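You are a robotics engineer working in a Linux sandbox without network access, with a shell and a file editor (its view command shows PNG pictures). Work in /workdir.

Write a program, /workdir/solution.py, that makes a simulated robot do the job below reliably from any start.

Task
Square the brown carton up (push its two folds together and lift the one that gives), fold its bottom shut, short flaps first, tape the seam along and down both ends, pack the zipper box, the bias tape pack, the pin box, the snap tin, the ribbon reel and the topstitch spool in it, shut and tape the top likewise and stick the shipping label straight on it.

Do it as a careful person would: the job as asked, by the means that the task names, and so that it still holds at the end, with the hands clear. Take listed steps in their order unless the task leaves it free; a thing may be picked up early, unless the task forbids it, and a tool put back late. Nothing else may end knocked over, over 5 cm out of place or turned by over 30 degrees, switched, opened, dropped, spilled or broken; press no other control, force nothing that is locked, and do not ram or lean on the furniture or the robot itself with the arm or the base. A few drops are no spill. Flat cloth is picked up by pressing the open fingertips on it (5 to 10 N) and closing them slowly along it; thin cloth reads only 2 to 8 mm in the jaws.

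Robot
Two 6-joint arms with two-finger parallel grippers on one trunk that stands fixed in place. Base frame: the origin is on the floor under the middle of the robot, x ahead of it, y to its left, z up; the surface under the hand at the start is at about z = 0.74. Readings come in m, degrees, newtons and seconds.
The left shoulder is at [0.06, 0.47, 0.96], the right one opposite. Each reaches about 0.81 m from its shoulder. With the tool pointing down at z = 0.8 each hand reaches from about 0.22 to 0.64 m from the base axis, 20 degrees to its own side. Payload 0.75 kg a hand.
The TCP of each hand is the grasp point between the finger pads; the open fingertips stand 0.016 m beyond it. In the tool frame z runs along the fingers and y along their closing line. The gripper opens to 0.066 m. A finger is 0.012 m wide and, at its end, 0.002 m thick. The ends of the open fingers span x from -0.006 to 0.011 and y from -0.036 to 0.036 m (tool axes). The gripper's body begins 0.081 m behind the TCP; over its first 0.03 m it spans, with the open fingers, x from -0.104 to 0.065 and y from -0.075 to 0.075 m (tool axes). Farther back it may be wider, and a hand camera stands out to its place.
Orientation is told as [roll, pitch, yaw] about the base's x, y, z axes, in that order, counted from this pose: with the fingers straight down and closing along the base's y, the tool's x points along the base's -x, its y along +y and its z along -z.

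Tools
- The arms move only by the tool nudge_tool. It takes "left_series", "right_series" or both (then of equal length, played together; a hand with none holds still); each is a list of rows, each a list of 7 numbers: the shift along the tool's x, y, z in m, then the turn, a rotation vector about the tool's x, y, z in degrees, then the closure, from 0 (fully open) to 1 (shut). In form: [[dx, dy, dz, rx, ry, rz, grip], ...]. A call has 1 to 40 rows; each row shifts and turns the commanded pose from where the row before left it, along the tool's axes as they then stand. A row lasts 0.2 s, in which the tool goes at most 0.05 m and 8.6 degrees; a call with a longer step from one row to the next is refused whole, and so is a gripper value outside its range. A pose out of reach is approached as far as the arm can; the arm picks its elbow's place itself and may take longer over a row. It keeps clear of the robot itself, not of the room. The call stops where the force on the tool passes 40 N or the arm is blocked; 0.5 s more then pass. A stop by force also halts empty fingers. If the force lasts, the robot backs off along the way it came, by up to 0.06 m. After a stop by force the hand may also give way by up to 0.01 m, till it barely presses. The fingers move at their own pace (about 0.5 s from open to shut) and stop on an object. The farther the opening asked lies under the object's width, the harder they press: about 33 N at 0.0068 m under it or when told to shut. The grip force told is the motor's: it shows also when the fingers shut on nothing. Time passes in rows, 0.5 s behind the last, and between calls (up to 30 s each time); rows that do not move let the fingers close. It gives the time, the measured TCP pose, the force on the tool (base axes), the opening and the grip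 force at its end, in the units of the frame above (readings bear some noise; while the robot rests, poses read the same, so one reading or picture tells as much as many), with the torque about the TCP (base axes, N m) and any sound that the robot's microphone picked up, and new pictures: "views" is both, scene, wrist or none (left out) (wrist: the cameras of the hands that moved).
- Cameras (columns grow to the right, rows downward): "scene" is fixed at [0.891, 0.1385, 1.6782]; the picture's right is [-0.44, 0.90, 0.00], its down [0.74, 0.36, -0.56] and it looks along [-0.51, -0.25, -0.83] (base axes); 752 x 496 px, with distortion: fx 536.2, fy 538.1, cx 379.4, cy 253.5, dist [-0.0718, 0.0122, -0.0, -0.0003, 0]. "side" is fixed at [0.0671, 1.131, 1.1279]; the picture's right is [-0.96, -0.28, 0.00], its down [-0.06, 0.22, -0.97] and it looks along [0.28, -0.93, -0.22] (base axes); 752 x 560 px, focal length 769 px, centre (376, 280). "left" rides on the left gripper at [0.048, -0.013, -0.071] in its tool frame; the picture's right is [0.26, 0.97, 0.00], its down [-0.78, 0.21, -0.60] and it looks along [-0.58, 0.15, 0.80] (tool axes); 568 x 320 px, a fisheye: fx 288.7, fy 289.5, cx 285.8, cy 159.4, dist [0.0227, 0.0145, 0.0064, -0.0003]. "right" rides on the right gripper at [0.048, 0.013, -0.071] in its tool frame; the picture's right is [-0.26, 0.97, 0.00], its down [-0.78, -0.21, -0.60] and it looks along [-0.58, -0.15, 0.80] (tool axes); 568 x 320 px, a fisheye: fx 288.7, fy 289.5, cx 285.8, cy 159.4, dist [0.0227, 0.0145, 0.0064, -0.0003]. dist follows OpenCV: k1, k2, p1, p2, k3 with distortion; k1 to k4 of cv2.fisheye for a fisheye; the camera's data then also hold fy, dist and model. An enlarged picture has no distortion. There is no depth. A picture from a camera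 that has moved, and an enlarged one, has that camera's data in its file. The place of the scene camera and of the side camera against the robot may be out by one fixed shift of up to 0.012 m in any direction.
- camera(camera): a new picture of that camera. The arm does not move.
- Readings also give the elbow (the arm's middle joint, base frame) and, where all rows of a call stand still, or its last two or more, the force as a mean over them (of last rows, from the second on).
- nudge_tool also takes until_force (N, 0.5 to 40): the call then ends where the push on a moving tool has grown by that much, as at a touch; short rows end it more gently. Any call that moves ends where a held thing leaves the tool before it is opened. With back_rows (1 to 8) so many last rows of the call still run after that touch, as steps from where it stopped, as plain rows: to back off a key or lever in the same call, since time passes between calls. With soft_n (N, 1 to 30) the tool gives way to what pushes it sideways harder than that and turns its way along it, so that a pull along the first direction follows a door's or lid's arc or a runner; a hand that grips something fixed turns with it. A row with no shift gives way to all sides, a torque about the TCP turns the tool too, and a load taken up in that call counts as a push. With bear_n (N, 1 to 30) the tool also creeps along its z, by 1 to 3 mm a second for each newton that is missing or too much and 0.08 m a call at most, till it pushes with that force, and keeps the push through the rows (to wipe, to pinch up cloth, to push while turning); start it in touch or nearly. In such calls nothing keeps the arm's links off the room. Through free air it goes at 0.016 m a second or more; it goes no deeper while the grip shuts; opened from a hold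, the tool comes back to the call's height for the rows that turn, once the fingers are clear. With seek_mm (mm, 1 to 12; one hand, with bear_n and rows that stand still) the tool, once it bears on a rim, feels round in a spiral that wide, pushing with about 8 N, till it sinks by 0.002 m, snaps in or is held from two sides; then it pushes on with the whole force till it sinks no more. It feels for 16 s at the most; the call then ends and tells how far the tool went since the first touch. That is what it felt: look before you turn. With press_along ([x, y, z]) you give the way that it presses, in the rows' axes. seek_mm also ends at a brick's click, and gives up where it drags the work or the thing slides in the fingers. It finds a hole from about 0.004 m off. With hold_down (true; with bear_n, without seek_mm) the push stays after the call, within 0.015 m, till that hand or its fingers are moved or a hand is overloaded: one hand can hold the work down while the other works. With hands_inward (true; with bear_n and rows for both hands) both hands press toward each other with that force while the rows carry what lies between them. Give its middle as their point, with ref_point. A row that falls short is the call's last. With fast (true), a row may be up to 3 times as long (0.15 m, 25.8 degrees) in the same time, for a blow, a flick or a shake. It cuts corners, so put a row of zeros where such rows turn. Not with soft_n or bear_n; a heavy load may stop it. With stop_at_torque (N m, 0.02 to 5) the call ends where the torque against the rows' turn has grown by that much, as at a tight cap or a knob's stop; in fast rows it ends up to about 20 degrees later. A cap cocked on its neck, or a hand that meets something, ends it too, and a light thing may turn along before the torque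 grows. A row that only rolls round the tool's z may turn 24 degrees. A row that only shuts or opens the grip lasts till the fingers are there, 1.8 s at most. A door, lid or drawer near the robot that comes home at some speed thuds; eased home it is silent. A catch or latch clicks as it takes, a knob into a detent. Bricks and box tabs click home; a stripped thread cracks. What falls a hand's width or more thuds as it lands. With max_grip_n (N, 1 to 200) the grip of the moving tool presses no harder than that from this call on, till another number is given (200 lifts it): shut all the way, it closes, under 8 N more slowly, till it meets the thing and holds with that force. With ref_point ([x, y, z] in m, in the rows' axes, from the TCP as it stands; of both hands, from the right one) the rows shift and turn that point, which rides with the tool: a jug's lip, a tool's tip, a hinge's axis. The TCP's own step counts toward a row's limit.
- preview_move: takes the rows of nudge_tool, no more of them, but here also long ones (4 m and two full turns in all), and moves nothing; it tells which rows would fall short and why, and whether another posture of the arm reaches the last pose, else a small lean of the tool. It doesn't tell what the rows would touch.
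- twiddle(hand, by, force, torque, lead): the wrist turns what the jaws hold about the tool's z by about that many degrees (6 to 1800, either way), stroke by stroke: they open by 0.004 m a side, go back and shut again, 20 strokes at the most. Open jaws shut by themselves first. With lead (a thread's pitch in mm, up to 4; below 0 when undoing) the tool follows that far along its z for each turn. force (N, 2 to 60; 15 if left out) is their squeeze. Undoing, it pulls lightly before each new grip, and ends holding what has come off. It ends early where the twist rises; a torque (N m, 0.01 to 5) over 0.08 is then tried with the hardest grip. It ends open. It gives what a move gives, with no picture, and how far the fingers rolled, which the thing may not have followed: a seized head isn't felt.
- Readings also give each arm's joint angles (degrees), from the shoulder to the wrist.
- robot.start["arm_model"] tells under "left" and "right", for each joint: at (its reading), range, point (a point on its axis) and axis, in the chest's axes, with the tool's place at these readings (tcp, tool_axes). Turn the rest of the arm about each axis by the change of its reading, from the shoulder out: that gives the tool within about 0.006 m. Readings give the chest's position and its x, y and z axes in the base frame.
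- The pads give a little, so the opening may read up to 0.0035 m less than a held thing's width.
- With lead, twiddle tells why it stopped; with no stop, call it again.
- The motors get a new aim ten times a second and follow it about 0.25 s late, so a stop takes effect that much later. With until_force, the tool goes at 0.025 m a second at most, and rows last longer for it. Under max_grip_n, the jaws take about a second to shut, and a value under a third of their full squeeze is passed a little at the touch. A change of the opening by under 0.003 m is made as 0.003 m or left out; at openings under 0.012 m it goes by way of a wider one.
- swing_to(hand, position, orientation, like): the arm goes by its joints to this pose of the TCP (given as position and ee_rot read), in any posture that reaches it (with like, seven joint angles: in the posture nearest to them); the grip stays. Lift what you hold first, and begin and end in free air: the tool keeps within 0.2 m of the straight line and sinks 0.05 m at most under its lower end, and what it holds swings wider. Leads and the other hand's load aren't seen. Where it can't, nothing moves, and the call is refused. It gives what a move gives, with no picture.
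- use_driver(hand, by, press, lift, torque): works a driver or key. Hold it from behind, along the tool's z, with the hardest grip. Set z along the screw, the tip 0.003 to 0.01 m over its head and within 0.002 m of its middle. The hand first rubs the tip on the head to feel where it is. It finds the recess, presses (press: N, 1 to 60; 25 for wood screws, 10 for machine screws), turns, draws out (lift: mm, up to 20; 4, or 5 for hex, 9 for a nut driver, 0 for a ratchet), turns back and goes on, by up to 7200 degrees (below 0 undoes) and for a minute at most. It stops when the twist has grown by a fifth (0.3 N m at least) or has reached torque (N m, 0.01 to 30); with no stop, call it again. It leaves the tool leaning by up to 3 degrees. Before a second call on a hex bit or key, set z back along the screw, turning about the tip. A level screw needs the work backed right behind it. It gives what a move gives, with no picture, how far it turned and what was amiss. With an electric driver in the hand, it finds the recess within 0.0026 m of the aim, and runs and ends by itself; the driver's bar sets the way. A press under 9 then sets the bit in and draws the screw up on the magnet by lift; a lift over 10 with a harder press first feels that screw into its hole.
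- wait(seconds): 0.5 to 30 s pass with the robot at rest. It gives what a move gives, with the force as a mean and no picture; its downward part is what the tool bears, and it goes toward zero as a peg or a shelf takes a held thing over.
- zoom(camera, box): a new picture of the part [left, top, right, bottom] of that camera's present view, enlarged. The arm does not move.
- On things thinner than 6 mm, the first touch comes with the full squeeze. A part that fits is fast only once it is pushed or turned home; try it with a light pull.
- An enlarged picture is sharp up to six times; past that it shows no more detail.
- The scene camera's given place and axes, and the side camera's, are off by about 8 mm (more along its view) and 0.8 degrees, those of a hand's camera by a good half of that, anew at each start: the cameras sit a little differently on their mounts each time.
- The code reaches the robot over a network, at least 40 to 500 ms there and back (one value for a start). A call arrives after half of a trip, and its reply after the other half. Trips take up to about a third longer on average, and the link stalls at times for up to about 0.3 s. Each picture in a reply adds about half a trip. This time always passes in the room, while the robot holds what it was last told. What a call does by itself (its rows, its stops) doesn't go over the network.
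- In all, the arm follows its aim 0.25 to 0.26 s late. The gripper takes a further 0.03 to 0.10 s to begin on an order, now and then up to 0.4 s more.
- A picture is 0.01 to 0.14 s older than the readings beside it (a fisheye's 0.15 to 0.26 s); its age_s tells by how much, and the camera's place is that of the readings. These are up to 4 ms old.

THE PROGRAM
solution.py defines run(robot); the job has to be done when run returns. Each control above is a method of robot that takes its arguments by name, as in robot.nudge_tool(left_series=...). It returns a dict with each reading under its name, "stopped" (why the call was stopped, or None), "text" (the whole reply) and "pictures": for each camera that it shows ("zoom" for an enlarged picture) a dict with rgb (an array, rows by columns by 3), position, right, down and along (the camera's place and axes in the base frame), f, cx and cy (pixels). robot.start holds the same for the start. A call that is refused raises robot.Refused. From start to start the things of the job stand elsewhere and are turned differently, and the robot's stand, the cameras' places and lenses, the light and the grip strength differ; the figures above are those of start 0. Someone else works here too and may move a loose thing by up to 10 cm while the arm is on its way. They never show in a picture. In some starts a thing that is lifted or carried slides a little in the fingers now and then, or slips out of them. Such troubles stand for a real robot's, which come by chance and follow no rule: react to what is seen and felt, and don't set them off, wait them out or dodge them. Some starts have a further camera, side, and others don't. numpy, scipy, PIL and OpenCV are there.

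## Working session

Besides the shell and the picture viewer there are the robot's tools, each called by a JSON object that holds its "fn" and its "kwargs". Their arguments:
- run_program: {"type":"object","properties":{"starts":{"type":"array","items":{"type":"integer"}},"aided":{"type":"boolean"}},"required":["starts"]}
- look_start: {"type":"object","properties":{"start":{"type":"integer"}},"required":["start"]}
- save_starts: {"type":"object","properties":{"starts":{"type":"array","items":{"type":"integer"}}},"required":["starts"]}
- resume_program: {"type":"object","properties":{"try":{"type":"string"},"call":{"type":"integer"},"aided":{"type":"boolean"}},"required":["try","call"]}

Start 0 reads:
t: 0.0
left_position: [0.3393, 0.1019, 0.9945]
left_ee_rot: [0.6, 0.4, 0.0]
left_wrist_force: [-0.2, -0.1, -0.1]
left_wrist_torque: [-0.03, 0.03, -0.03]
left_width: 0.0659
left_gripper_force: 0.1
left_joint angles: [52.8, 21.5, 0.0, 72.9, 0.0, 86.3, 52.7]
left_elbow: [0.1599, 0.3381, 1.2171]
right_position: [0.363, -0.2076, 1.0264]
right_ee_rot: [-0.4, 0.5, 0.1]
right_wrist_force: [0.6, 0.4, 0.9]
right_wrist_torque: [-0.01, 0.0, -0.02]
right_width: 0.0659
right_gripper_force: 0.1
right_joint angles: [40.9, 8.6, 0.0, 85.6, 0.1, 86.5, 40.8]
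right_elbow: [0.1378, -0.4021, 1.2479]
chest position: [-0.0001, 0.0002, 0.96]
chest axes: [[1.0, 0.0, 0.0], [0.0, 1.0, 0.0], [0.0, 0.0, 1.0]]
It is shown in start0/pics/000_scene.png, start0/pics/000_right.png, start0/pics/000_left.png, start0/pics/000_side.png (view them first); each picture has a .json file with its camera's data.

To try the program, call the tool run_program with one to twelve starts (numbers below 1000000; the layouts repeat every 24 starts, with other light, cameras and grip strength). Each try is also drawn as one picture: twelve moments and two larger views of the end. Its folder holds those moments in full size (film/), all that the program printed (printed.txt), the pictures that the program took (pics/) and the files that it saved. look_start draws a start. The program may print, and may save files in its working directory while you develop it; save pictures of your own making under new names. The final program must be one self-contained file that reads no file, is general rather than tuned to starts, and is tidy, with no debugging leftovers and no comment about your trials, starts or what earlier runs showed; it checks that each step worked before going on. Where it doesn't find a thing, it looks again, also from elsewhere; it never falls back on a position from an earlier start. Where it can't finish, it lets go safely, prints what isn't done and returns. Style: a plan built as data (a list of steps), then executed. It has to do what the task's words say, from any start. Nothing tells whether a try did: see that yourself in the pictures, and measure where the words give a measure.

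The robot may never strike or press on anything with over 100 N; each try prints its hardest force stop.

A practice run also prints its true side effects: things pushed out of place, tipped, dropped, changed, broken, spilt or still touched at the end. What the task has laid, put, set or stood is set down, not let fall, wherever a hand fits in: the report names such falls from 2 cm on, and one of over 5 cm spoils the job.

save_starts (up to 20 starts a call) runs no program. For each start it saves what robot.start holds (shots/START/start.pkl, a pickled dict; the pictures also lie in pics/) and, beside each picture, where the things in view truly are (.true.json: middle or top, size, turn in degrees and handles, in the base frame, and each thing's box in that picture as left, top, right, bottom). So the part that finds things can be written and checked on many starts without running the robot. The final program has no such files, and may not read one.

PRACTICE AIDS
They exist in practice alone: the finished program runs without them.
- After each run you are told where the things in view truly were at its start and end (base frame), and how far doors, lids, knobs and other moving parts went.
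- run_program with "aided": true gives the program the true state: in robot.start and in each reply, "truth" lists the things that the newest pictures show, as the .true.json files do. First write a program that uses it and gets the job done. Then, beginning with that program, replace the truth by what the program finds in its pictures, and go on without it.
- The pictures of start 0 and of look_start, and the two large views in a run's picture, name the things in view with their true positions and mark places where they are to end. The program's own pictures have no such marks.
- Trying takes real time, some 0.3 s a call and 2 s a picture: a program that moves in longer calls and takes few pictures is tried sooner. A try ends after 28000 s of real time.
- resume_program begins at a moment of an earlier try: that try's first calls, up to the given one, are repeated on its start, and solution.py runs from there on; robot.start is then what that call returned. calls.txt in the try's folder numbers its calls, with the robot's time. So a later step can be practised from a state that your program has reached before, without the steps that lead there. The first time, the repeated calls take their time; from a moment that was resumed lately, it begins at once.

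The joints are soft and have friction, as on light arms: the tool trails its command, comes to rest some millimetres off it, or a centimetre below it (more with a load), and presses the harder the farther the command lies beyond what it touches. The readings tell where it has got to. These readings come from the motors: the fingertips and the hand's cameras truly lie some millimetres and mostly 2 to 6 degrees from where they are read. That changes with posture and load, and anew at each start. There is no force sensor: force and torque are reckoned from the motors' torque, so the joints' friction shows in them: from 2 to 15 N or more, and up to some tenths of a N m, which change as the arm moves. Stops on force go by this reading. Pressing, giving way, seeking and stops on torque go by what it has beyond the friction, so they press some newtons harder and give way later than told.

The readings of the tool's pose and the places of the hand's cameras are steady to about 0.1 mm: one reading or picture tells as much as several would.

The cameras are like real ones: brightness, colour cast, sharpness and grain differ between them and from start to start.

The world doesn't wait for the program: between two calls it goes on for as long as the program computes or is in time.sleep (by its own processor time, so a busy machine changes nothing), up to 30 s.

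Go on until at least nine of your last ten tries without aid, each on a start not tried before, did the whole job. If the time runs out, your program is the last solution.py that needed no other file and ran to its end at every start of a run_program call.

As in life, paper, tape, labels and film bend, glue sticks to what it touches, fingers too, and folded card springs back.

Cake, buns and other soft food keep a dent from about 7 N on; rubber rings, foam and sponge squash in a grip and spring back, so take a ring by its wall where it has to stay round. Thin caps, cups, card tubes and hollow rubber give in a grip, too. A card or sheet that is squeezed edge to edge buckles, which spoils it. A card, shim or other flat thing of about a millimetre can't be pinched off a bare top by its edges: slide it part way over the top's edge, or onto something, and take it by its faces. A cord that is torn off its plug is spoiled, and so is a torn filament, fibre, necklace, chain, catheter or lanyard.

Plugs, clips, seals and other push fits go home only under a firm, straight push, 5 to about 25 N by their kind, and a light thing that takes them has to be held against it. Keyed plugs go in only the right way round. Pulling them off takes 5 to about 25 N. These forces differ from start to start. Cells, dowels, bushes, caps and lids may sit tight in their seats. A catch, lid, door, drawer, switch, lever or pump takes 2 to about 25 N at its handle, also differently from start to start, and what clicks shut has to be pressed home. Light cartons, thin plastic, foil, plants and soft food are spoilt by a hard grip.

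```bash
cd /workdir; ls -laR . | head -50; nproc; free -g; python3 -c "import numpy, scipy, cv2, PIL; print(numpy.__version__, scipy.__version__, cv2.__version__)"; python3 --version
```

```text
.:
total 16
drwxr-xr-x  4 agent agent 4096 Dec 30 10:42 .
drwxr-xr-x 22 root  root  4096 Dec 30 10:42 ..
drwxr-xr-x  2 agent agent 4096 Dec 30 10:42 pics
drwxr-xr-x  3 agent agent 4096 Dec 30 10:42 start0

./pics:
total 8
drwxr-xr-x 2 agent agent 4096 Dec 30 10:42 .
drwxr-xr-x 4 agent agent 4096 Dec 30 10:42 ..

./start0:
total 12
drwxr-xr-x 3 agent agent 4096 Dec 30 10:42 .
drwxr-xr-x 4 agent agent 4096 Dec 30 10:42 ..
drwxr-xr-x 2 agent agent 4096 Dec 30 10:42 pics

./start0/pics:
total 1688
drwxr-xr-x 2 agent agent   4096 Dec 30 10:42 .
drwxr-xr-x 3 agent agent   4096 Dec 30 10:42 ..
-rw-r--r-- 1 agent agent    273 Jan  1  1970 000_left.json
-rw-r--r-- 1 agent agent 302202 Jan  1  1970 000_left.png
-rw-r--r-- 1 agent agent    277 Jan  1  1970 000_right.json
-rw-r--r-- 1 agent agent 262223 Jan  1  1970 000_right.png
-rw-r--r-- 1 agent agent    273 Jan  1  1970 000_scene.json
-rw-r--r-- 1 agent agent 579007 Jan  1  1970 000_scene.png
-rw-r--r-- 1 agent agent    197 Jan  1  1970 000_side.json
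-rw-r--r-- 1 agent agent 552702 Jan  1  1970 000_side.png
2
               total        used        free      shared  buff/cache   available
Mem:               3           0           3           0           0           3
Swap:              0           0           0
2.3.5 1.16.1 4.12.0
Python 3.13.15
```

View /workdir/start0/pics/000_scene.png

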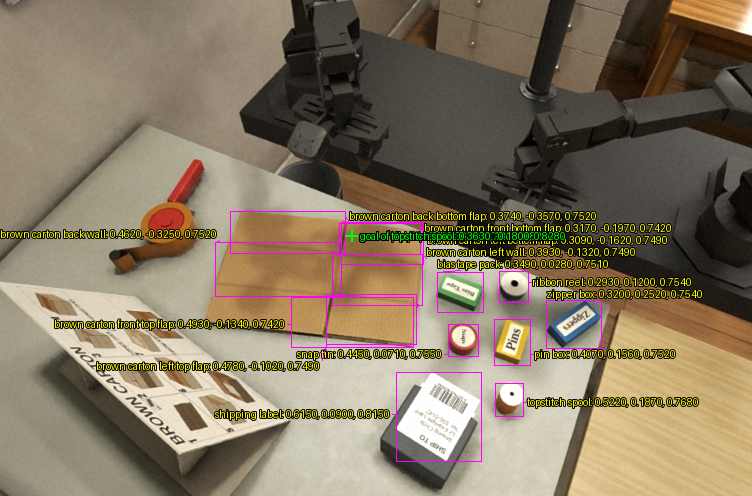

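View /workdir/start0/pics/000_right.png

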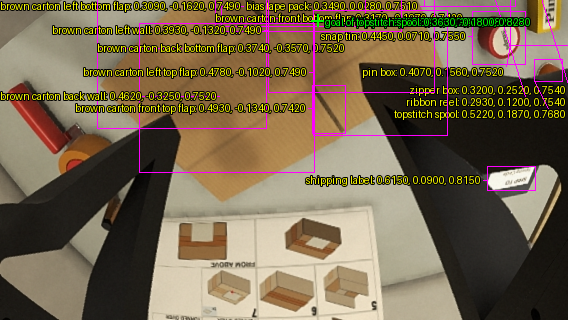

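View /workdir/start0/pics/000_left.png

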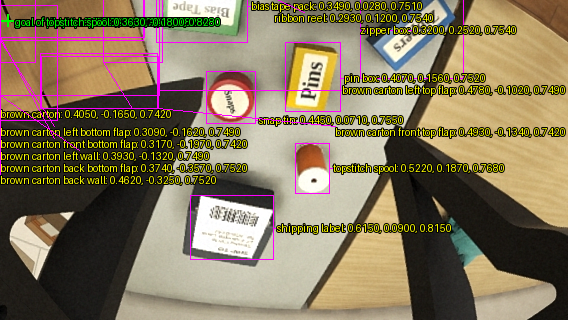

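View /workdir/start0/pics/000_side.png

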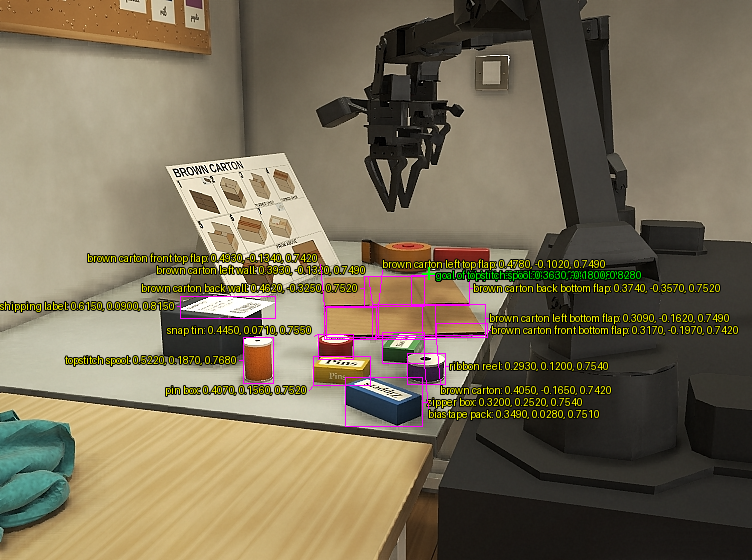

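{"fn": "save_starts", "kwargs": {"starts": [0,1,2,3,4,5,6,7,8,9,10,11]}}

```text
shots/0: start.pkl, pics/000_scene.true.json, pics/000_right.true.json, pics/000_left.true.json, pics/000_side.true.json
shots/1: start.pkl, pics/000_scene.true.json, pics/000_right.true.json, pics/000_left.true.json, pics/000_side.true.json
shots/2: start.pkl, pics/000_scene.true.json, pics/000_right.true.json, pics/000_left.true.json, pics/000_side.true.json
shots/3: start.pkl, pics/000_scene.true.json, pics/000_right.true.json, pics/000_left.true.json, pics/000_side.true.json
shots/4: start.pkl, pics/000_scene.true.json, pics/000_right.true.json, pics/000_left.true.json, pics/000_side.true.json
shots/5: start.pkl, pics/000_scene.true.json, pics/000_right.true.json, pics/000_left.true.json, pics/000_side.true.json
shots/6: start.pkl, pics/000_scene.true.json, pics/000_right.true.json, pics/000_left.true.json, pics/000_side.true.json
shots/7: start.pkl, pics/000_scene.true.json, pics/000_right.true.json, pics/000_left.true.json, pics/000_side.true.json
shots/8: start.pkl, pics/000_scene.true.json, pics/000_right.true.json, pics/000_left.true.json, pics/000_side.true.json
shots/9: start.pkl, pics/000_scene.true.json, pics/000_right.true.json, pics/000_left.true.json, pics/000_side.true.json
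shots/10: start.pkl, pics/000_scene.true.json, pics/000_right.true.json, pics/000_left.true.json, pics/000_side.true.json
shots/11: start.pkl, pics/000_scene.true.json, pics/000_right.true.json, pics/000_left.true.json, pics/000_side.true.json
```

```bash
cd /workdir; cat start0/pics/*.json; echo; ls; ls shots shots/0 shots/0/pics
```

```text
{"position": [0.2915, 0.0885, 1.066], "right": [-0.2559, 0.9667, 0.0114], "down": [0.7803, 0.1995, 0.5928], "along": [0.5707, 0.1605, -0.8053], "f": 288.7, "cx": 285.8, "cy": 159.4, "fy": 289.5, "dist": [0.0227, 0.0145, 0.0064, -0.0003], "model": "fisheye", "age_s": 0.212}{"position": [0.3153, -0.1943, 1.0977], "right": [0.2548, 0.9669, -0.0088], "down": [0.7816, -0.2005, 0.5907], "along": [0.5694, -0.1575, -0.8068], "f": 288.7, "cx": 285.8, "cy": 159.4, "fy": 289.5, "dist": [0.0227, 0.0145, 0.0064, -0.0003], "model": "fisheye", "age_s": 0.215}{"position": [0.891, 0.1385, 1.6782], "right": [-0.4376, 0.8992, 0.0], "down": [0.7439, 0.3621, -0.5617], "along": [-0.505, -0.2458, -0.8274], "f": 536.2, "cx": 379.4, "cy": 253.5, "fy": 538.1, "dist": [-0.0718, 0.0122, -0.0, -0.0003, 0], "model": "radial", "age_s": 0.033}{"position": [0.0671, 1.131, 1.1279], "right": [-0.959, -0.2833, 0.0], "down": [-0.0637, 0.2156, -0.9744], "along": [0.2761, -0.9345, -0.2248], "f": 769.3, "cx": 376.0, "cy": 280.0, "age_s": 0.019}
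pics
shots
start0
shots:
0
1
10
11
2
3
4
5
6
7
8
9

shots/0:
pics
start.pkl

shots/0/pics:
000_left.json
000_left.png
000_left.true.json
000_right.json
000_right.png
000_right.true.json
000_scene.json
000_scene.png
000_scene.true.json
000_side.json
000_side.png
000_side.true.json
```

```bash
cd /workdir; cat shots/0/pics/000_scene.true.json; echo; python3 -c "
import pickle
s=pickle.load(open('shots/0/start.pkl','rb'))
for k,v in s.items():
    if k=='pictures':
        for c,p in v.items(): print(c,{a:(b if a!='rgb' else b.shape) for a,b in p.items()})
    else: print(repr(k),v)
"
```

```text
{"time_s": 0.0, "things": [{"name": "brown carton", "centre": [0.405, -0.165, 0.742], "size": [0.24, 0.101, 0.004], "yaw": -70.0, "tilt": 0, "foot_top_z": [0.74, 0.743]}, {"name": "zipper box", "centre": [0.32, 0.252, 0.754], "size": [0.095, 0.044, 0.028], "yaw": -30.0, "tilt": 0, "foot_top_z": [0.74, 0.768], "box": [546, 300, 601, 348]}, {"name": "brown carton inside", "top": [0.363, -0.18, 0.828], "size": [0.228, 0.158], "yaw": -70.0}, {"name": "bias tape pack", "centre": [0.349, 0.028, 0.751], "size": [0.08, 0.05, 0.022], "yaw": -89.0, "tilt": 0, "foot_top_z": [0.74, 0.762], "box": [437, 272, 483, 312]}, {"name": "pin box", "centre": [0.407, 0.156, 0.752], "size": [0.072, 0.046, 0.024], "yaw": -176.0, "tilt": 0, "foot_top_z": [0.74, 0.764], "box": [494, 319, 530, 365]}, {"name": "snap tin", "centre": [0.445, 0.071, 0.755], "size": [0.054, 0.054, 0.03], "yaw": 22.0, "tilt": 0, "foot_top_z": [0.74, 0.77], "box": [448, 324, 478, 356]}, {"name": "ribbon reel", "centre": [0.293, 0.12, 0.754], "size": [0.054, 0.051, 0.028], "yaw": 166.0, "tilt": 0, "foot_top_z": [0.74, 0.768], "box": [499, 271, 528, 302]}, {"name": "topstitch spool", "centre": [0.522, 0.187, 0.768], "size": [0.04, 0.038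, 0.056], "yaw": 111.0, "tilt": 0, "foot_top_z": [0.74, 0.796], "box": [495, 383, 523, 416]}, {"name": "shipping label", "centre": [0.615, 0.09, 0.815], "size": [0.092, 0.114, 0.0], "yaw": -96.0, "tilt": 0, "foot_top_z": [0.814, 0.816], "box": [396, 372, 481, 461]}, {"name": "brown carton left bottom flap", "centre": [0.309, -0.162, 0.749], "handles": [[0.285, -0.2, 0.75]], "moves": "turns", "axis": [0.34, -0.94, 0.03], "pivot": [0.349, -0.148, 0.749], "now": 0.0, "shut_open": [90.0, 0.0], "box": [341, 222, 423, 264]}, {"name": "brown carton front bottom flap", "centre": [0.317, -0.197, 0.742], "handles": [[0.271, -0.172, 0.742]], "moves": "turns", "axis": [-0.34, 0.94, 0.0], "pivot": [0.357, -0.182, 0.742], "now": 0.0, "shut_open": [90.0, 0.0], "box": [339, 223, 420, 254]}, {"name": "brown carton left wall", "centre": [0.393, -0.132, 0.749], "moves": "turns", "axis": [-0.94, -0.34, 0.0], "pivot": [0.422, -0.212, 0.75], "now": 2.0, "shut_open": [90.0, 0.0], "box": [332, 254, 422, 305]}, {"name": "brown carton back bottom flap", "centre": [0.374, -0.357, 0.752], "handles": [[0.354, -0.405, 0.752]], "moves": "turns", "axis": [0.34, -0.94, 0.0], "pivot": [0.415, -0.342, 0.752], "now": 0.0, "shut_open": [90.0, 0.0], "box": [230, 211, 345, 253]}, {"name": "brown carton back wall", "centre": [0.462, -0.325, 0.752], "moves": "turns", "axis": [-0.94, -0.34, 0.0], "pivot": [0.503, -0.438, 0.75], "now": 178.0, "shut_open": [90.0, 0.0], "box": [215, 242, 341, 296]}, {"name": "brown carton left top flap", "centre": [0.478, -0.102, 0.749], "handles": [[0.511, -0.09, 0.749]], "moves": "turns", "axis": [-0.34, 0.94, -0.03], "pivot": [0.437, -0.116, 0.749], "now": 0.0, "shut_open": [90.0, 0.0], "box": [326, 294, 416, 344]}, {"name": "brown carton front top flap", "centre": [0.493, -0.134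, 0.742], "handles": [[0.526, -0.122, 0.742]], "moves": "turns", "axis": [0.34, -0.94, 0.0], "pivot": [0.453, -0.148, 0.742], "now": 0.0, "shut_open": [90.0, 0.0], "box": [291, 297, 413, 347]}]}
'stopped' None
'text' t: 0.0
left_position: [0.3393, 0.1019, 0.9945]
left_ee_rot: [0.6, 0.4, 0.0]
left_wrist_force: [-0.2, -0.1, -0.1]
left_wrist_torque: [-0.03, 0.03, -0.03]
left_width: 0.0659
left_gripper_force: 0.1
left_joint angles: [52.8, 21.5, 0.0, 72.9, 0.0, 86.3, 52.7]
left_elbow: [0.1599, 0.3381, 1.2171]
right_position: [0.363, -0.2076, 1.0264]
right_ee_rot: [-0.4, 0.5, 0.1]
right_wrist_force: [0.6, 0.4, 0.9]
right_wrist_torque: [-0.01, 0.0, -0.02]
right_width: 0.0659
right_gripper_force: 0.1
right_joint angles: [40.9, 8.6, 0.0, 85.6, 0.1, 86.5, 40.8]
right_elbow: [0.1378, -0.4021, 1.2479]
chest position: [-0.0001, 0.0002, 0.96]
chest axes: [[1.0, 0.0, 0.0], [0.0, 1.0, 0.0], [0.0, 0.0, 1.0]]
't' 0.0
'left_position' [0.3393, 0.1019, 0.9945]
'left_ee_rot' [0.6, 0.4, 0.0]
'left_wrist_force' [-0.2, -0.1, -0.1]
'left_wrist_torque' [-0.03, 0.03, -0.03]
'left_width' 0.0659
'left_gripper_force' 0.1
'left_joint angles' [52.8, 21.5, 0.0, 72.9, 0.0, 86.3, 52.7]
'left_elbow' [0.1599, 0.3381, 1.2171]
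'right_position' [0.363, -0.2076, 1.0264]
'right_ee_rot' [-0.4, 0.5, 0.1]
'right_wrist_force' [0.6, 0.4, 0.9]
'right_wrist_torque' [-0.01, 0.0, -0.02]
'right_width' 0.0659
'right_gripper_force' 0.1
'right_joint angles' [40.9, 8.6, 0.0, 85.6, 0.1, 86.5, 40.8]
'right_elbow' [0.1378, -0.4021, 1.2479]
'chest position' [-0.0001, 0.0002, 0.96]
'chest axes' [[1.0, 0.0, 0.0], [0.0, 1.0, 0.0], [0.0, 0.0, 1.0]]
scene {'position': array([0.891 , 0.1385, 1.6782]), 'right': array([-0.4376,  0.8992,  0.    ]), 'down': array([ 0.7439,  0.3621, -0.5617]), 'along': array([-0.505 , -0.2458, -0.8274]), 'f': 536.2, 'cx': 379.4, 'cy': 253.5, 'fy': 538.1, 'dist': array([-0.0718,  0.0122, -0.    , -0.0003,  0.    ]), 'model': 'radial', 'age_s': 0.033, 'rgb': (496, 752, 3)}
right {'position': array([ 0.3153, -0.1943,  1.0977]), 'right': array([ 0.2548,  0.9669, -0.0088]), 'down': array([ 0.7816, -0.2005,  0.5907]), 'along': array([ 0.5694, -0.1575, -0.8068]), 'f': 288.7, 'cx': 285.8, 'cy': 159.4, 'fy': 289.5, 'dist': array([ 0.0227,  0.0145,  0.0064, -0.0003]), 'model': 'fisheye', 'age_s': 0.215, 'rgb': (320, 568, 3)}
left {'position': array([0.2915, 0.0885, 1.066 ]), 'right': array([-0.2559,  0.9667,  0.0114]), 'down': array([0.7803, 0.1995, 0.5928]), 'along': array([ 0.5707,  0.1605, -0.8053]), 'f': 288.7, 'cx': 285.8, 'cy': 159.4, 'fy': 289.5, 'dist': array([ 0.0227,  0.0145,  0.0064, -0.0003]), 'model': 'fisheye', 'age_s': 0.212, 'rgb': (320, 568, 3)}
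side {'position': array([0.0671, 1.131 , 1.1279]), 'right': array([-0.959 , -0.2833,  0.    ]), 'down': array([-0.0637,  0.2156, -0.9744]), 'along': array([ 0.2761, -0.9345, -0.2248]), 'f': 769.3, 'cx': 376.0, 'cy': 280.0, 'age_s': 0.019, 'rgb': (560, 752, 3)}
'arm_model' {'left': {'at': [52.81, 21.51, 0.0, 72.87, 0.0, 86.33, 52.74], 'range': [[-175.0, 175.0], [-104.0, 70.0], [0.0, 0.0], [2.0, 178.0], [-175.0, 175.0], [-105.0, 126.0], [-175.0, 175.0]], 'point': [[0.06, 0.47, -0.048], [0.06, 0.47, 0.0], [0.06, 0.47, 0.0], [0.16, 0.3382, 0.2573], [0.2805, 0.1794, 0.242], [0.3408, 0.0999, 0.2344], [0.34, 0.101, 0.1296]], 'axis': [[0.0, 0.0, -1.0], [0.7966, 0.6045, 0.0], [0.0, 0.0, 0.0], [0.7966, 0.6045, 0.0], [-0.6027, 0.7943, 0.0763], [0.7966, 0.6045, 0.0], [0.0075, -0.0098, 0.9999]], 'slides': [False, False, False, False, False, False, False], 'tcp': [0.3394, 0.1019, 0.0346], 'tool_axes': [[-1.0, 0.0005, 0.0067], [0.0005, 1.0, 0.0098], [-0.0067, 0.0098, -0.9999]]}, 'right': {'at': [40.87, 8.59, 0.0, 85.56, 0.06, 86.49, 40.76], 'range': [[-175.0, 175.0], [-104.0, 70.0], [0.0, 0.0], [2.0, 178.0], [-175.0, 175.0], [-105.0, 126.0], [-175.0, 175.0]], 'point': [[0.06, -0.47, -0.0481], [0.06, -0.47, 0.0], [0.06, -0.47, 0.0], [0.1384, -0.4021, 0.2877], [0.2892, -0.2716, 0.2732], [0.3647, -0.2064, 0.266], [0.3637, -0.207, 0.1613]], 'axis': [[0.0, 0.0, 1.0], [-0.6544, 0.7562, 0.0], [0.0, 0.0, 0.0], [-0.6544, 0.7562, 0.0], [0.7542, 0.6527, -0.0725], [-0.6543, 0.7562, 0.0011], [-0.0093, -0.0066, -0.9999]], 'slides': [False, False, False, False, False, False, False], 'tcp': [0.3629, -0.2077, 0.0663], 'tool_axes': [[-1.0, -0.001, 0.0085], [-0.001, 1.0, -0.0066], [-0.0085, -0.0066, -0.9999]]}}
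```

```bash
cd /workdir; python3 -c "
from PIL import Image
ims=[Image.open(f'shots/{i}/pics/000_scene.png') for i in range(12)]
print([im.size for im in ims])
W,H=564,372
o=Image.new('RGB',(W*3,H*4))
for i,im in enumerate(ims): o.paste(im.resize((W,H)),((i%3)*W,(i//3)*H))
o.save('/tmp/m.png')
"
```

```text
[(752, 496), (752, 496), (752, 496), (752, 496), (752, 496), (752, 496), (752, 496), (752, 496), (752, 496), (752, 496), (752, 496), (752, 496)]
```

View /tmp/m.png

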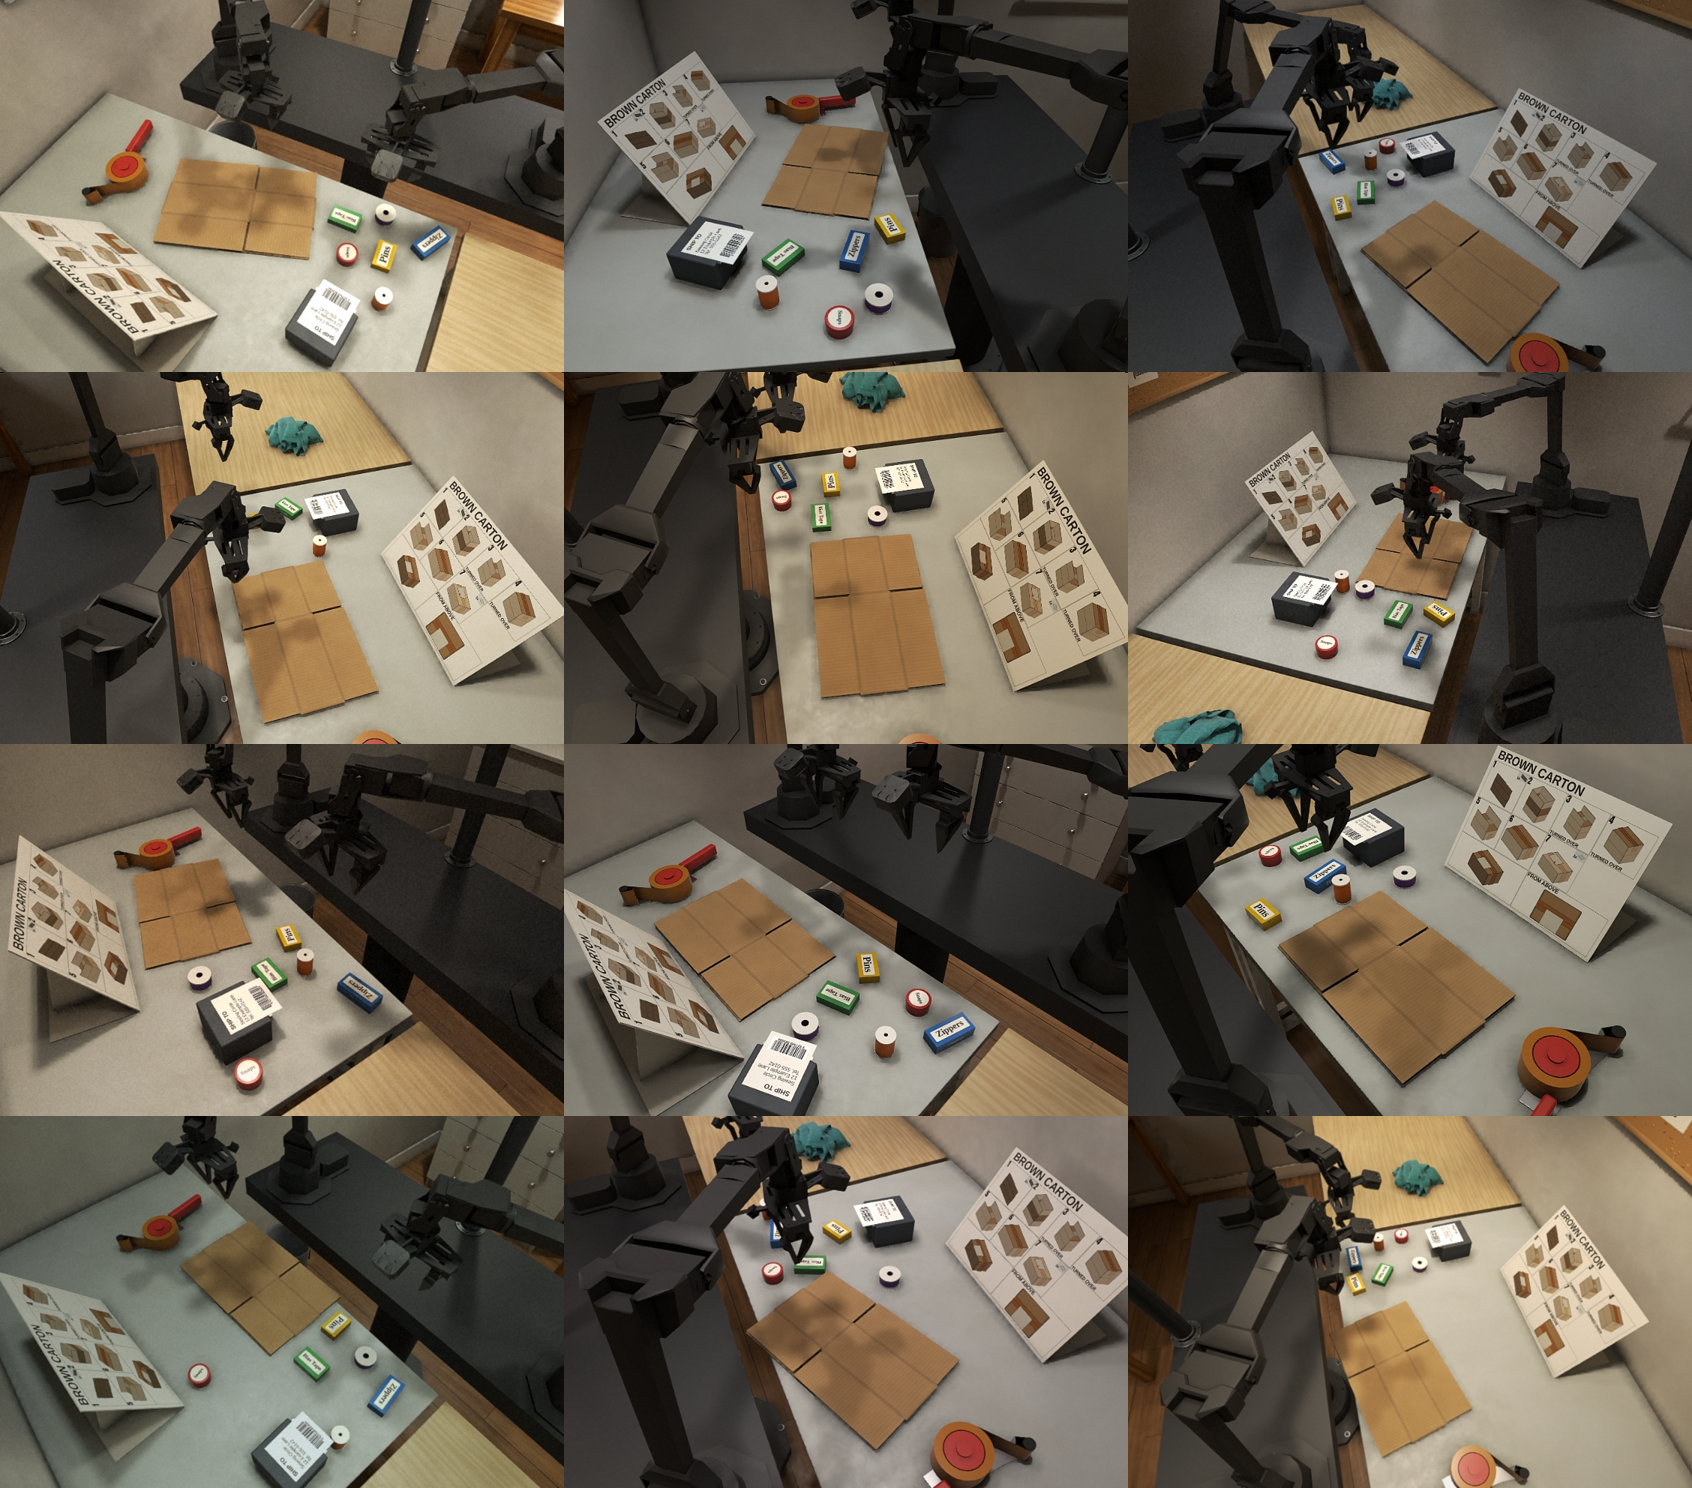

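{"fn": "save_starts", "kwargs": {"starts": [12,13,14,15,16,17,18,19,20,21,22,23]}}

```text
shots/12: start.pkl, pics/000_scene.true.json, pics/000_right.true.json, pics/000_left.true.json, pics/000_side.true.json
shots/13: start.pkl, pics/000_scene.true.json, pics/000_right.true.json, pics/000_left.true.json, pics/000_side.true.json
shots/14: start.pkl, pics/000_scene.true.json, pics/000_right.true.json, pics/000_left.true.json, pics/000_side.true.json
shots/15: start.pkl, pics/000_scene.true.json, pics/000_right.true.json, pics/000_left.true.json, pics/000_side.true.json
shots/16: start.pkl, pics/000_scene.true.json, pics/000_right.true.json, pics/000_left.true.json, pics/000_side.true.json
shots/17: start.pkl, pics/000_scene.true.json, pics/000_right.true.json, pics/000_left.true.json, pics/000_side.true.json
shots/18: start.pkl, pics/000_scene.true.json, pics/000_right.true.json, pics/000_left.true.json, pics/000_side.true.json
shots/19: start.pkl, pics/000_scene.true.json, pics/000_right.true.json, pics/000_left.true.json, pics/000_side.true.json
shots/20: start.pkl, pics/000_scene.true.json, pics/000_right.true.json, pics/000_left.true.json, pics/000_side.true.json
shots/21: start.pkl, pics/000_scene.true.json, pics/000_right.true.json, pics/000_left.true.json, pics/000_side.true.json
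shots/22: start.pkl, pics/000_scene.true.json, pics/000_right.true.json, pics/000_left.true.json, pics/000_side.true.json
shots/23: start.pkl, pics/000_scene.true.json, pics/000_right.true.json, pics/000_left.true.json, pics/000_side.true.json
```

```bash
cd /workdir; cat > solution.py <<'EOF'
from PIL import Image
def run(robot):
    for n,b in (('card',[420,0,752,290]),('gun',[480,340,720,496]),('carton',[180,180,540,470]),('label',[270,70,400,170])):
        r=robot.zoom(camera='scene',box=b)
        print(r.keys(), {k:(v if k!='rgb' else v.shape) for k,v in r['pictures']['zoom'].items()})
    print(r['text'])
    print([m for m in dir(robot) if not m.startswith('_')])
EOF
```

```text
(no output)
```

{"fn": "run_program", "kwargs": {"starts": [8], "aided": true}}

```text
start 8: the program ran to its end; ended at 1 s after 4 calls; force stops 0; side effects: none; picture: runs/003_start8/film.png
truly, at the start (base frame, m): brown carton middle [0.427, -0.205, 0.742], turned -90.0 degrees; zipper box middle [0.488, 0.031, 0.754], turned 11.0 degrees; brown carton inside top [0.382, -0.205, 0.828], turned -90.0 degrees; bias tape pack middle [0.518, 0.16, 0.751], turned 178.0 degrees; pin box middle [0.312, 0.01, 0.752], turned -86.0 degrees; snap tin middle [0.427, 0.189, 0.755], turned -156.0 degrees; ribbon reel middle [0.627, -0.094, 0.754], turned 116.0 degrees; topstitch spool middle [0.481, -0.05, 0.768], turned 163.0 degrees; shipping label middle [0.622, 0.06, 0.815], turned -90.0 degrees; brown carton left bottom flap middle [0.337, -0.17, 0.749], turned to 0.0 degrees (shut 90.0, open 0.0); brown carton front bottom flap middle [0.333, -0.205, 0.742], turned to 0.0 degrees (shut 90.0, open 0.0); brown carton left wall middle [0.427, -0.17,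 0.749], turned to 2.0 degrees (shut 90.0, open 0.0); brown carton back bottom flap middle [0.333, -0.375, 0.752], turned to 0.0 degrees (shut 90.0, open 0.0); brown carton left top flap middle [0.517, -0.17, 0.749], turned to 0.0 degrees (shut 90.0, open 0.0); brown carton back wall middle [0.427, -0.375, 0.752], turned to 178.0 degrees (shut 90.0, open 0.0); brown carton front top flap middle [0.521, -0.205, 0.742], turned to 0.0 degrees (shut 90.0, open 0.0)
truly, at the end (base frame, m): brown carton middle [0.427, -0.205, 0.742], turned -90.0 degrees; zipper box middle [0.488, 0.031, 0.754], turned 11.0 degrees; brown carton inside top [0.382, -0.205, 0.828], turned -90.0 degrees; bias tape pack middle [0.518, 0.16, 0.751], turned 178.0 degrees; pin box middle [0.312, 0.01, 0.752], turned -86.0 degrees; snap tin middle [0.427, 0.189, 0.755], turned -156.0 degrees; ribbon reel middle [0.627, -0.094, 0.754], turned 116.0 degrees; topstitch spool middle [0.481, -0.05, 0.768], turned 163.0 degrees; shipping label middle [0.622, 0.06, 0.815], turned -90.0 degrees; brown carton left bottom flap middle [0.337, -0.17, 0.749], turned to 0.0 degrees (shut 90.0, open 0.0); brown carton front bottom flap middle [0.333, -0.205, 0.742], turned to 0.0 degrees (shut 90.0, open 0.0); brown carton left wall middle [0.427, -0.17, 0.749], turned to 2.0 degrees (shut 90.0, open 0.0); brown carton back bottom flap middle [0.333, -0.375, 0.752], turned to 0.0 degrees (shut 90.0, open 0.0); brown carton left top flap middle [0.517, -0.17, 0.749], turned to 0.0 degrees (shut 90.0, open 0.0); brown carton back wall middle [0.427, -0.375, 0.752], turned to 178.0 degrees (shut 90.0, open 0.0); brown carton front top flap middle [0.521, -0.205, 0.742], turned to 0.0 degrees (shut 90.0, open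 0.0)
truly, parts that move: brown carton left bottom flap turns from 90 (shut) to 0 (open) degrees: 0 at the start, 0 to 0 on the way, 0 at the end; brown carton front bottom flap turns from 90 (shut) to 0 (open) degrees: 0 at the start, 0 to 0 on the way, 0 at the end; brown carton left wall turns from 90 (shut) to 0 (open) degrees: 2 at the start, 2 to 2 on the way, 2 at the end; brown carton back bottom flap turns from 90 (shut) to 0 (open) degrees: 0 at the start, 0 to 0 on the way, 0 at the end; brown carton left top flap turns from 90 (shut) to 0 (open) degrees: 0 at the start, 0 to 0 on the way, 0 at the end; brown carton back wall turns from 90 (shut) to 0 (open) degrees: 178 at the start, 178 to 178 on the way, 178 at the end; brown carton front top flap turns from 90 (shut) to 0 (open) degrees: 0 at the start, 0 to 0 on the way, 0 at the end
dict_keys(['stopped', 'text', '1.66 times; it has an f, cx and cy of its own', 'truth', 'pictures']) {'position': array([ 0.0674, -0.7668,  1.4508]), 'right': array([ 0.7482, -0.6635,  0.    ]), 'down': array([-0.4617, -0.5206, -0.7182]), 'along': array([ 0.4765,  0.5373, -0.6959]), 'f': 1048.2, 'cx': 88.2, 'cy': 435.0, 'age_s': 0.06, 'rgb': (497, 752, 3)}
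dict_keys(['stopped', 'text', '3.00 times; it has an f, cx and cy of its own', 'truth', 'pictures']) {'position': array([ 0.0674, -0.7668,  1.4508]), 'right': array([ 0.7482, -0.6635,  0.    ]), 'down': array([-0.4617, -0.5206, -0.7182]), 'along': array([ 0.4765,  0.5373, -0.6959]), 'f': 1893.7, 'cx': -303.0, 'cy': -255.3, 'age_s': 0.08, 'rgb': (497, 752, 3)}
dict_keys(['stopped', 'text', '1.70 times; it has an f, cx and cy of its own', 'truth', 'pictures']) {'position': array([ 0.0674, -0.7668,  1.4508]), 'right': array([ 0.7482, -0.6635,  0.    ]), 'down': array([-0.4617, -0.5206, -0.7182]), 'along': array([ 0.4765,  0.5373, -0.6959]), 'f': 1071.5, 'cx': 409.5, 'cy': 125.3, 'age_s': 0.062, 'rgb': (497, 752, 3)}
dict_keys(['stopped', 'text', '4.92 times; it has an f, cx and cy of its own', 'truth', 'pictures']) {'position': array([ 0.0674, -0.7668,  1.4508]), 'right': array([ 0.7482, -0.6635,  0.    ]), 'down': array([-0.4617, -0.5206, -0.7182]), 'along': array([ 0.4765,  0.5373, -0.6959]), 'f': 3108.5, 'cx': 596.3, 'cy': 907.3, 'age_s': 0.071, 'rgb': (497, 752, 3)}
4.92 times; it has an f, cx and cy of its own
['Refused', 'start']
```

```bash
cd /workdir; ls -R runs/003_start8 | head -40; cat runs/003_start8/calls.txt; cat > /tmp/mont.py <<'EOF'
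import sys
from PIL import Image
def mont(files,cols=2,w=None,out='/tmp/m.png'):
    ims=[Image.open(f).convert('RGB') for f in files]
    if w: ims=[im.resize((w,int(im.height*w/im.width)),Image.LANCZOS) for im in ims]
    W=max(i.width for i in ims);H=max(i.height for i in ims)
    rows=(len(ims)+cols-1)//cols
    o=Image.new('RGB',(W*cols,H*rows))
    for i,im in enumerate(ims): o.paste(im,((i%cols)*W,(i//cols)*H))
    o.save(out)
if __name__=='__main__':
    mont(sys.argv[3:],int(sys.argv[1]),int(sys.argv[2]))
EOF
mkdir -p dev; cp /tmp/mont.py dev/mont.py; python3 dev/mont.py 2 0 runs/003_start8/pics/*zoom*.png
```

```text
runs/003_start8:
calls.txt
film
film.png
pics
printed.txt
solution.py

runs/003_start8/film:
00_0s.png
01_0s.png
02_0s.png
03_0s.png
04_0s.png
05_0s.png
06_1s.png
07_1s.png
08_1s.png
09_1s.png
10_1s.png
11_1s.png

runs/003_start8/pics:
000_left.json
000_left.png
000_right.json
000_right.png
000_scene.json
000_scene.png
000_side.json
000_side.png
001_zoom.json
001_zoom.png
002_zoom.json
002_zoom.png
003_zoom.json
003_zoom.png
004_zoom.json
004_zoom.png
1 0.1 s zoom
2 0.3 s zoom
3 0.6 s zoom
4 0.8 s zoom
```

View /tmp/m.png

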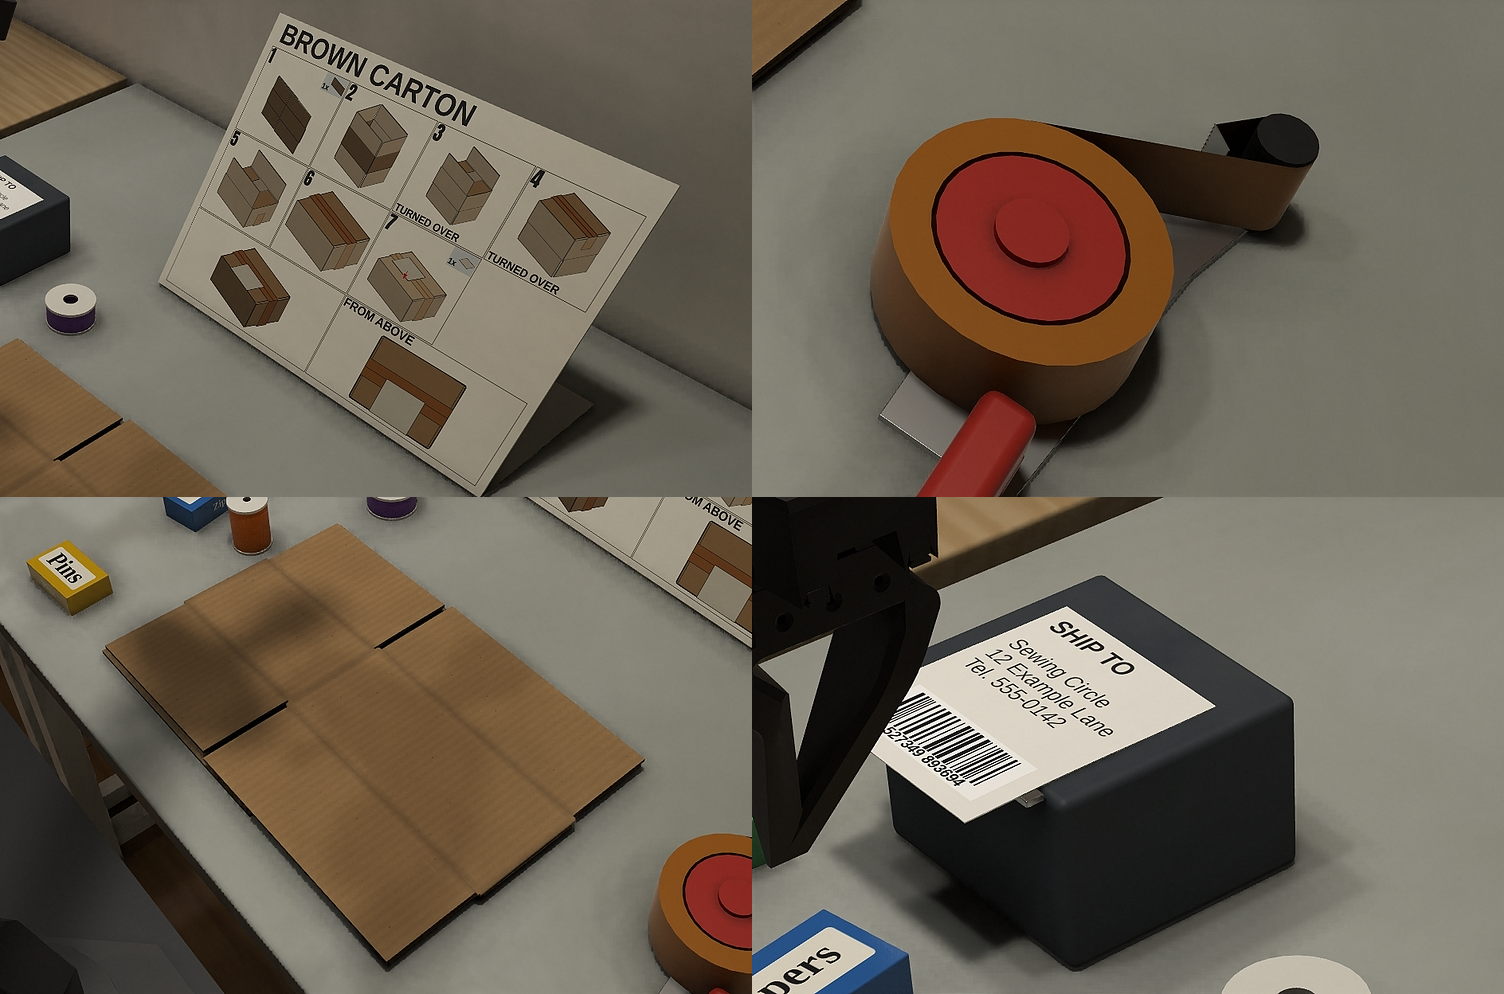

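```bash
cd /workdir; cat > solution.py <<'EOF'
def run(robot):
    for b in ([440,30,600,140],[560,60,720,190],[430,110,590,220],[500,150,680,280]):
        r=robot.zoom(camera='scene',box=b)
EOF
python3 - <<'EOF'
import json,pickle,numpy as np
for i in range(24):
    t={}
    for c in ('scene','left','right','side'):
        try:
            for th in json.load(open(f'shots/{i}/pics/000_{c}.true.json'))['things']: t[th['name']]=th
        except Exception as e: pass
    s=pickle.load(open(f'shots/{i}/start.pkl','rb'))
    c=t['brown carton']; l=t.get('shipping label',{})
    print(i,c['centre'],c['size'],c['yaw'],t['brown carton inside']['size'],'lab',l.get('centre'),l.get('yaw'),'cam',s['pictures']['scene']['position'].round(2),int(s['pictures']['scene']['f']), 'side' in s['pictures'], [n for n in t if 'carton' not in n and n not in ('zipper box','bias tape pack','pin box','snap tin','ribbon reel','topstitch spool','shipping label')])
EOF
```

```text
0 [0.405, -0.165, 0.742] [0.24, 0.101, 0.004] -70.0 [0.228, 0.158] lab [0.615, 0.09, 0.815] -96.0 cam [0.89 0.14 1.68] 536 True []
1 [0.44, -0.142, 0.742] [0.24, 0.101, 0.004] -107.0 [0.228, 0.158] lab [0.67, 0.126, 0.815] -112.0 cam [0.47 0.73 1.41] 554 True []
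2 [0.455, -0.216, 0.742] [0.24, 0.101, 0.004] -72.0 [0.228, 0.158] lab [0.587, 0.105, 0.815] -90.0 cam [ 0.13 -0.76  1.49] 516 True ['label feeder']
3 [0.477, -0.055, 0.742] [0.24, 0.101, 0.004] -90.0 [0.228, 0.158] lab [0.672, 0.21, 0.815] -90.0 cam [ 0.33 -0.6   1.63] 507 True []
4 [0.481, -0.186, 0.742] [0.24, 0.101, 0.004] -95.0 [0.228, 0.158] lab [0.622, 0.06, 0.815] -90.0 cam [ 0.33 -0.68  1.67] 561 True ['label feeder']
5 [0.427, -0.105, 0.742] [0.24, 0.101, 0.004] -90.0 [0.228, 0.158] lab [0.622, 0.16, 0.815] -90.0 cam [0.08 0.99 1.59] 631 True []
6 [0.527, -0.271, 0.742] [0.24, 0.101, 0.004] -104.0 [0.228, 0.158] lab [0.552, 0.083, 0.815] -91.0 cam [0.72 0.52 1.45] 513 True ['label feeder']
7 [0.478, -0.144, 0.742] [0.24, 0.101, 0.004] -93.0 [0.228, 0.158] lab [0.642, 0.142, 0.815] -66.0 cam [0.83 0.5  1.52] 591 True []
8 [0.427, -0.205, 0.742] [0.24, 0.101, 0.004] -90.0 [0.228, 0.158] lab [0.622, 0.06, 0.815] -90.0 cam [ 0.07 -0.77  1.45] 631 True []
9 [0.36, -0.215, 0.742] [0.24, 0.101, 0.004] -87.0 [0.228, 0.158] lab [0.594, 0.139, 0.815] -86.0 cam [0.75 0.28 1.66] 518 True []
10 [0.373, -0.135, 0.742] [0.24, 0.101, 0.004] -68.0 [0.228, 0.158] lab [0.636, 0.111, 0.815] -98.0 cam [ 0.2  -0.7   1.54] 557 True []
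11 [0.348, -0.132, 0.742] [0.24, 0.101, 0.004] -77.0 [0.228, 0.158] lab [0.641, 0.206, 0.815] -88.0 cam [ 0.33 -0.58  1.65] 439 True []
12 [0.383, -0.139, 0.742] [0.24, 0.101, 0.004] -77.0 [0.228, 0.158] lab [0.632, 0.177, 0.815] -102.0 cam [ 0.28 -0.7   1.55] 478 True []
13 [0.427, -0.105, 0.742] [0.24, 0.101, 0.004] -90.0 [0.228, 0.158] lab [0.622, 0.16, 0.815] -90.0 cam [-0.36  0.8   2.13] 631 True []
14 [0.496, -0.016, 0.742] [0.24, 0.101, 0.004] -97.0 [0.228, 0.158] lab [0.688, 0.279, 0.815] -114.0 cam [ 0.43 -0.66  1.68] 498 True []
15 [0.409, -0.186, 0.742] [0.24, 0.101, 0.004] -75.0 [0.228, 0.158] lab [0.626, 0.117, 0.815] -113.0 cam [ 0.83 -0.65  1.45] 454 True []
16 [0.427, -0.105, 0.742] [0.24, 0.101, 0.004] -90.0 [0.228, 0.158] lab [0.622, 0.16, 0.815] -90.0 cam [0.58 0.66 1.5 ] 590 True []
17 [0.477, -0.055, 0.742] [0.24, 0.101, 0.004] -90.0 [0.228, 0.158] lab [0.672, 0.21, 0.815] -90.0 cam [0.13 0.73 1.42] 561 True []
18 [0.427, -0.105, 0.742] [0.24, 0.101, 0.004] -90.0 [0.228, 0.158] lab [0.622, 0.16, 0.815] -90.0 cam [ 0.29 -0.65  1.57] 533 True []
19 [0.408, -0.072, 0.742] [0.24, 0.101, 0.004] -69.0 [0.228, 0.158] lab [0.677, 0.189, 0.815] -91.0 cam [-0.08  0.59  1.96] 603 True []
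20 [0.432, -0.118, 0.742] [0.24, 0.101, 0.004] -82.0 [0.228, 0.158] lab [0.622, 0.145, 0.815] -81.0 cam [ 0.2  -0.62  1.67] 593 True []
21 [0.477, -0.055, 0.742] [0.24, 0.101, 0.004] -90.0 [0.228, 0.158] lab [0.672, 0.21, 0.815] -90.0 cam [ 0.39 -0.61  1.62] 488 True []
22 [0.477, -0.055, 0.742] [0.24, 0.101, 0.004] -90.0 [0.228, 0.158] lab [0.672, 0.21, 0.815] -90.0 cam [ 0.1  -0.61  1.53] 538 True []
23 [0.477, -0.055, 0.742] [0.24, 0.101, 0.004] -90.0 [0.228, 0.158] lab [0.672, 0.21, 0.815] -90.0 cam [ 0.81 -0.59  1.52] 450 True []
```

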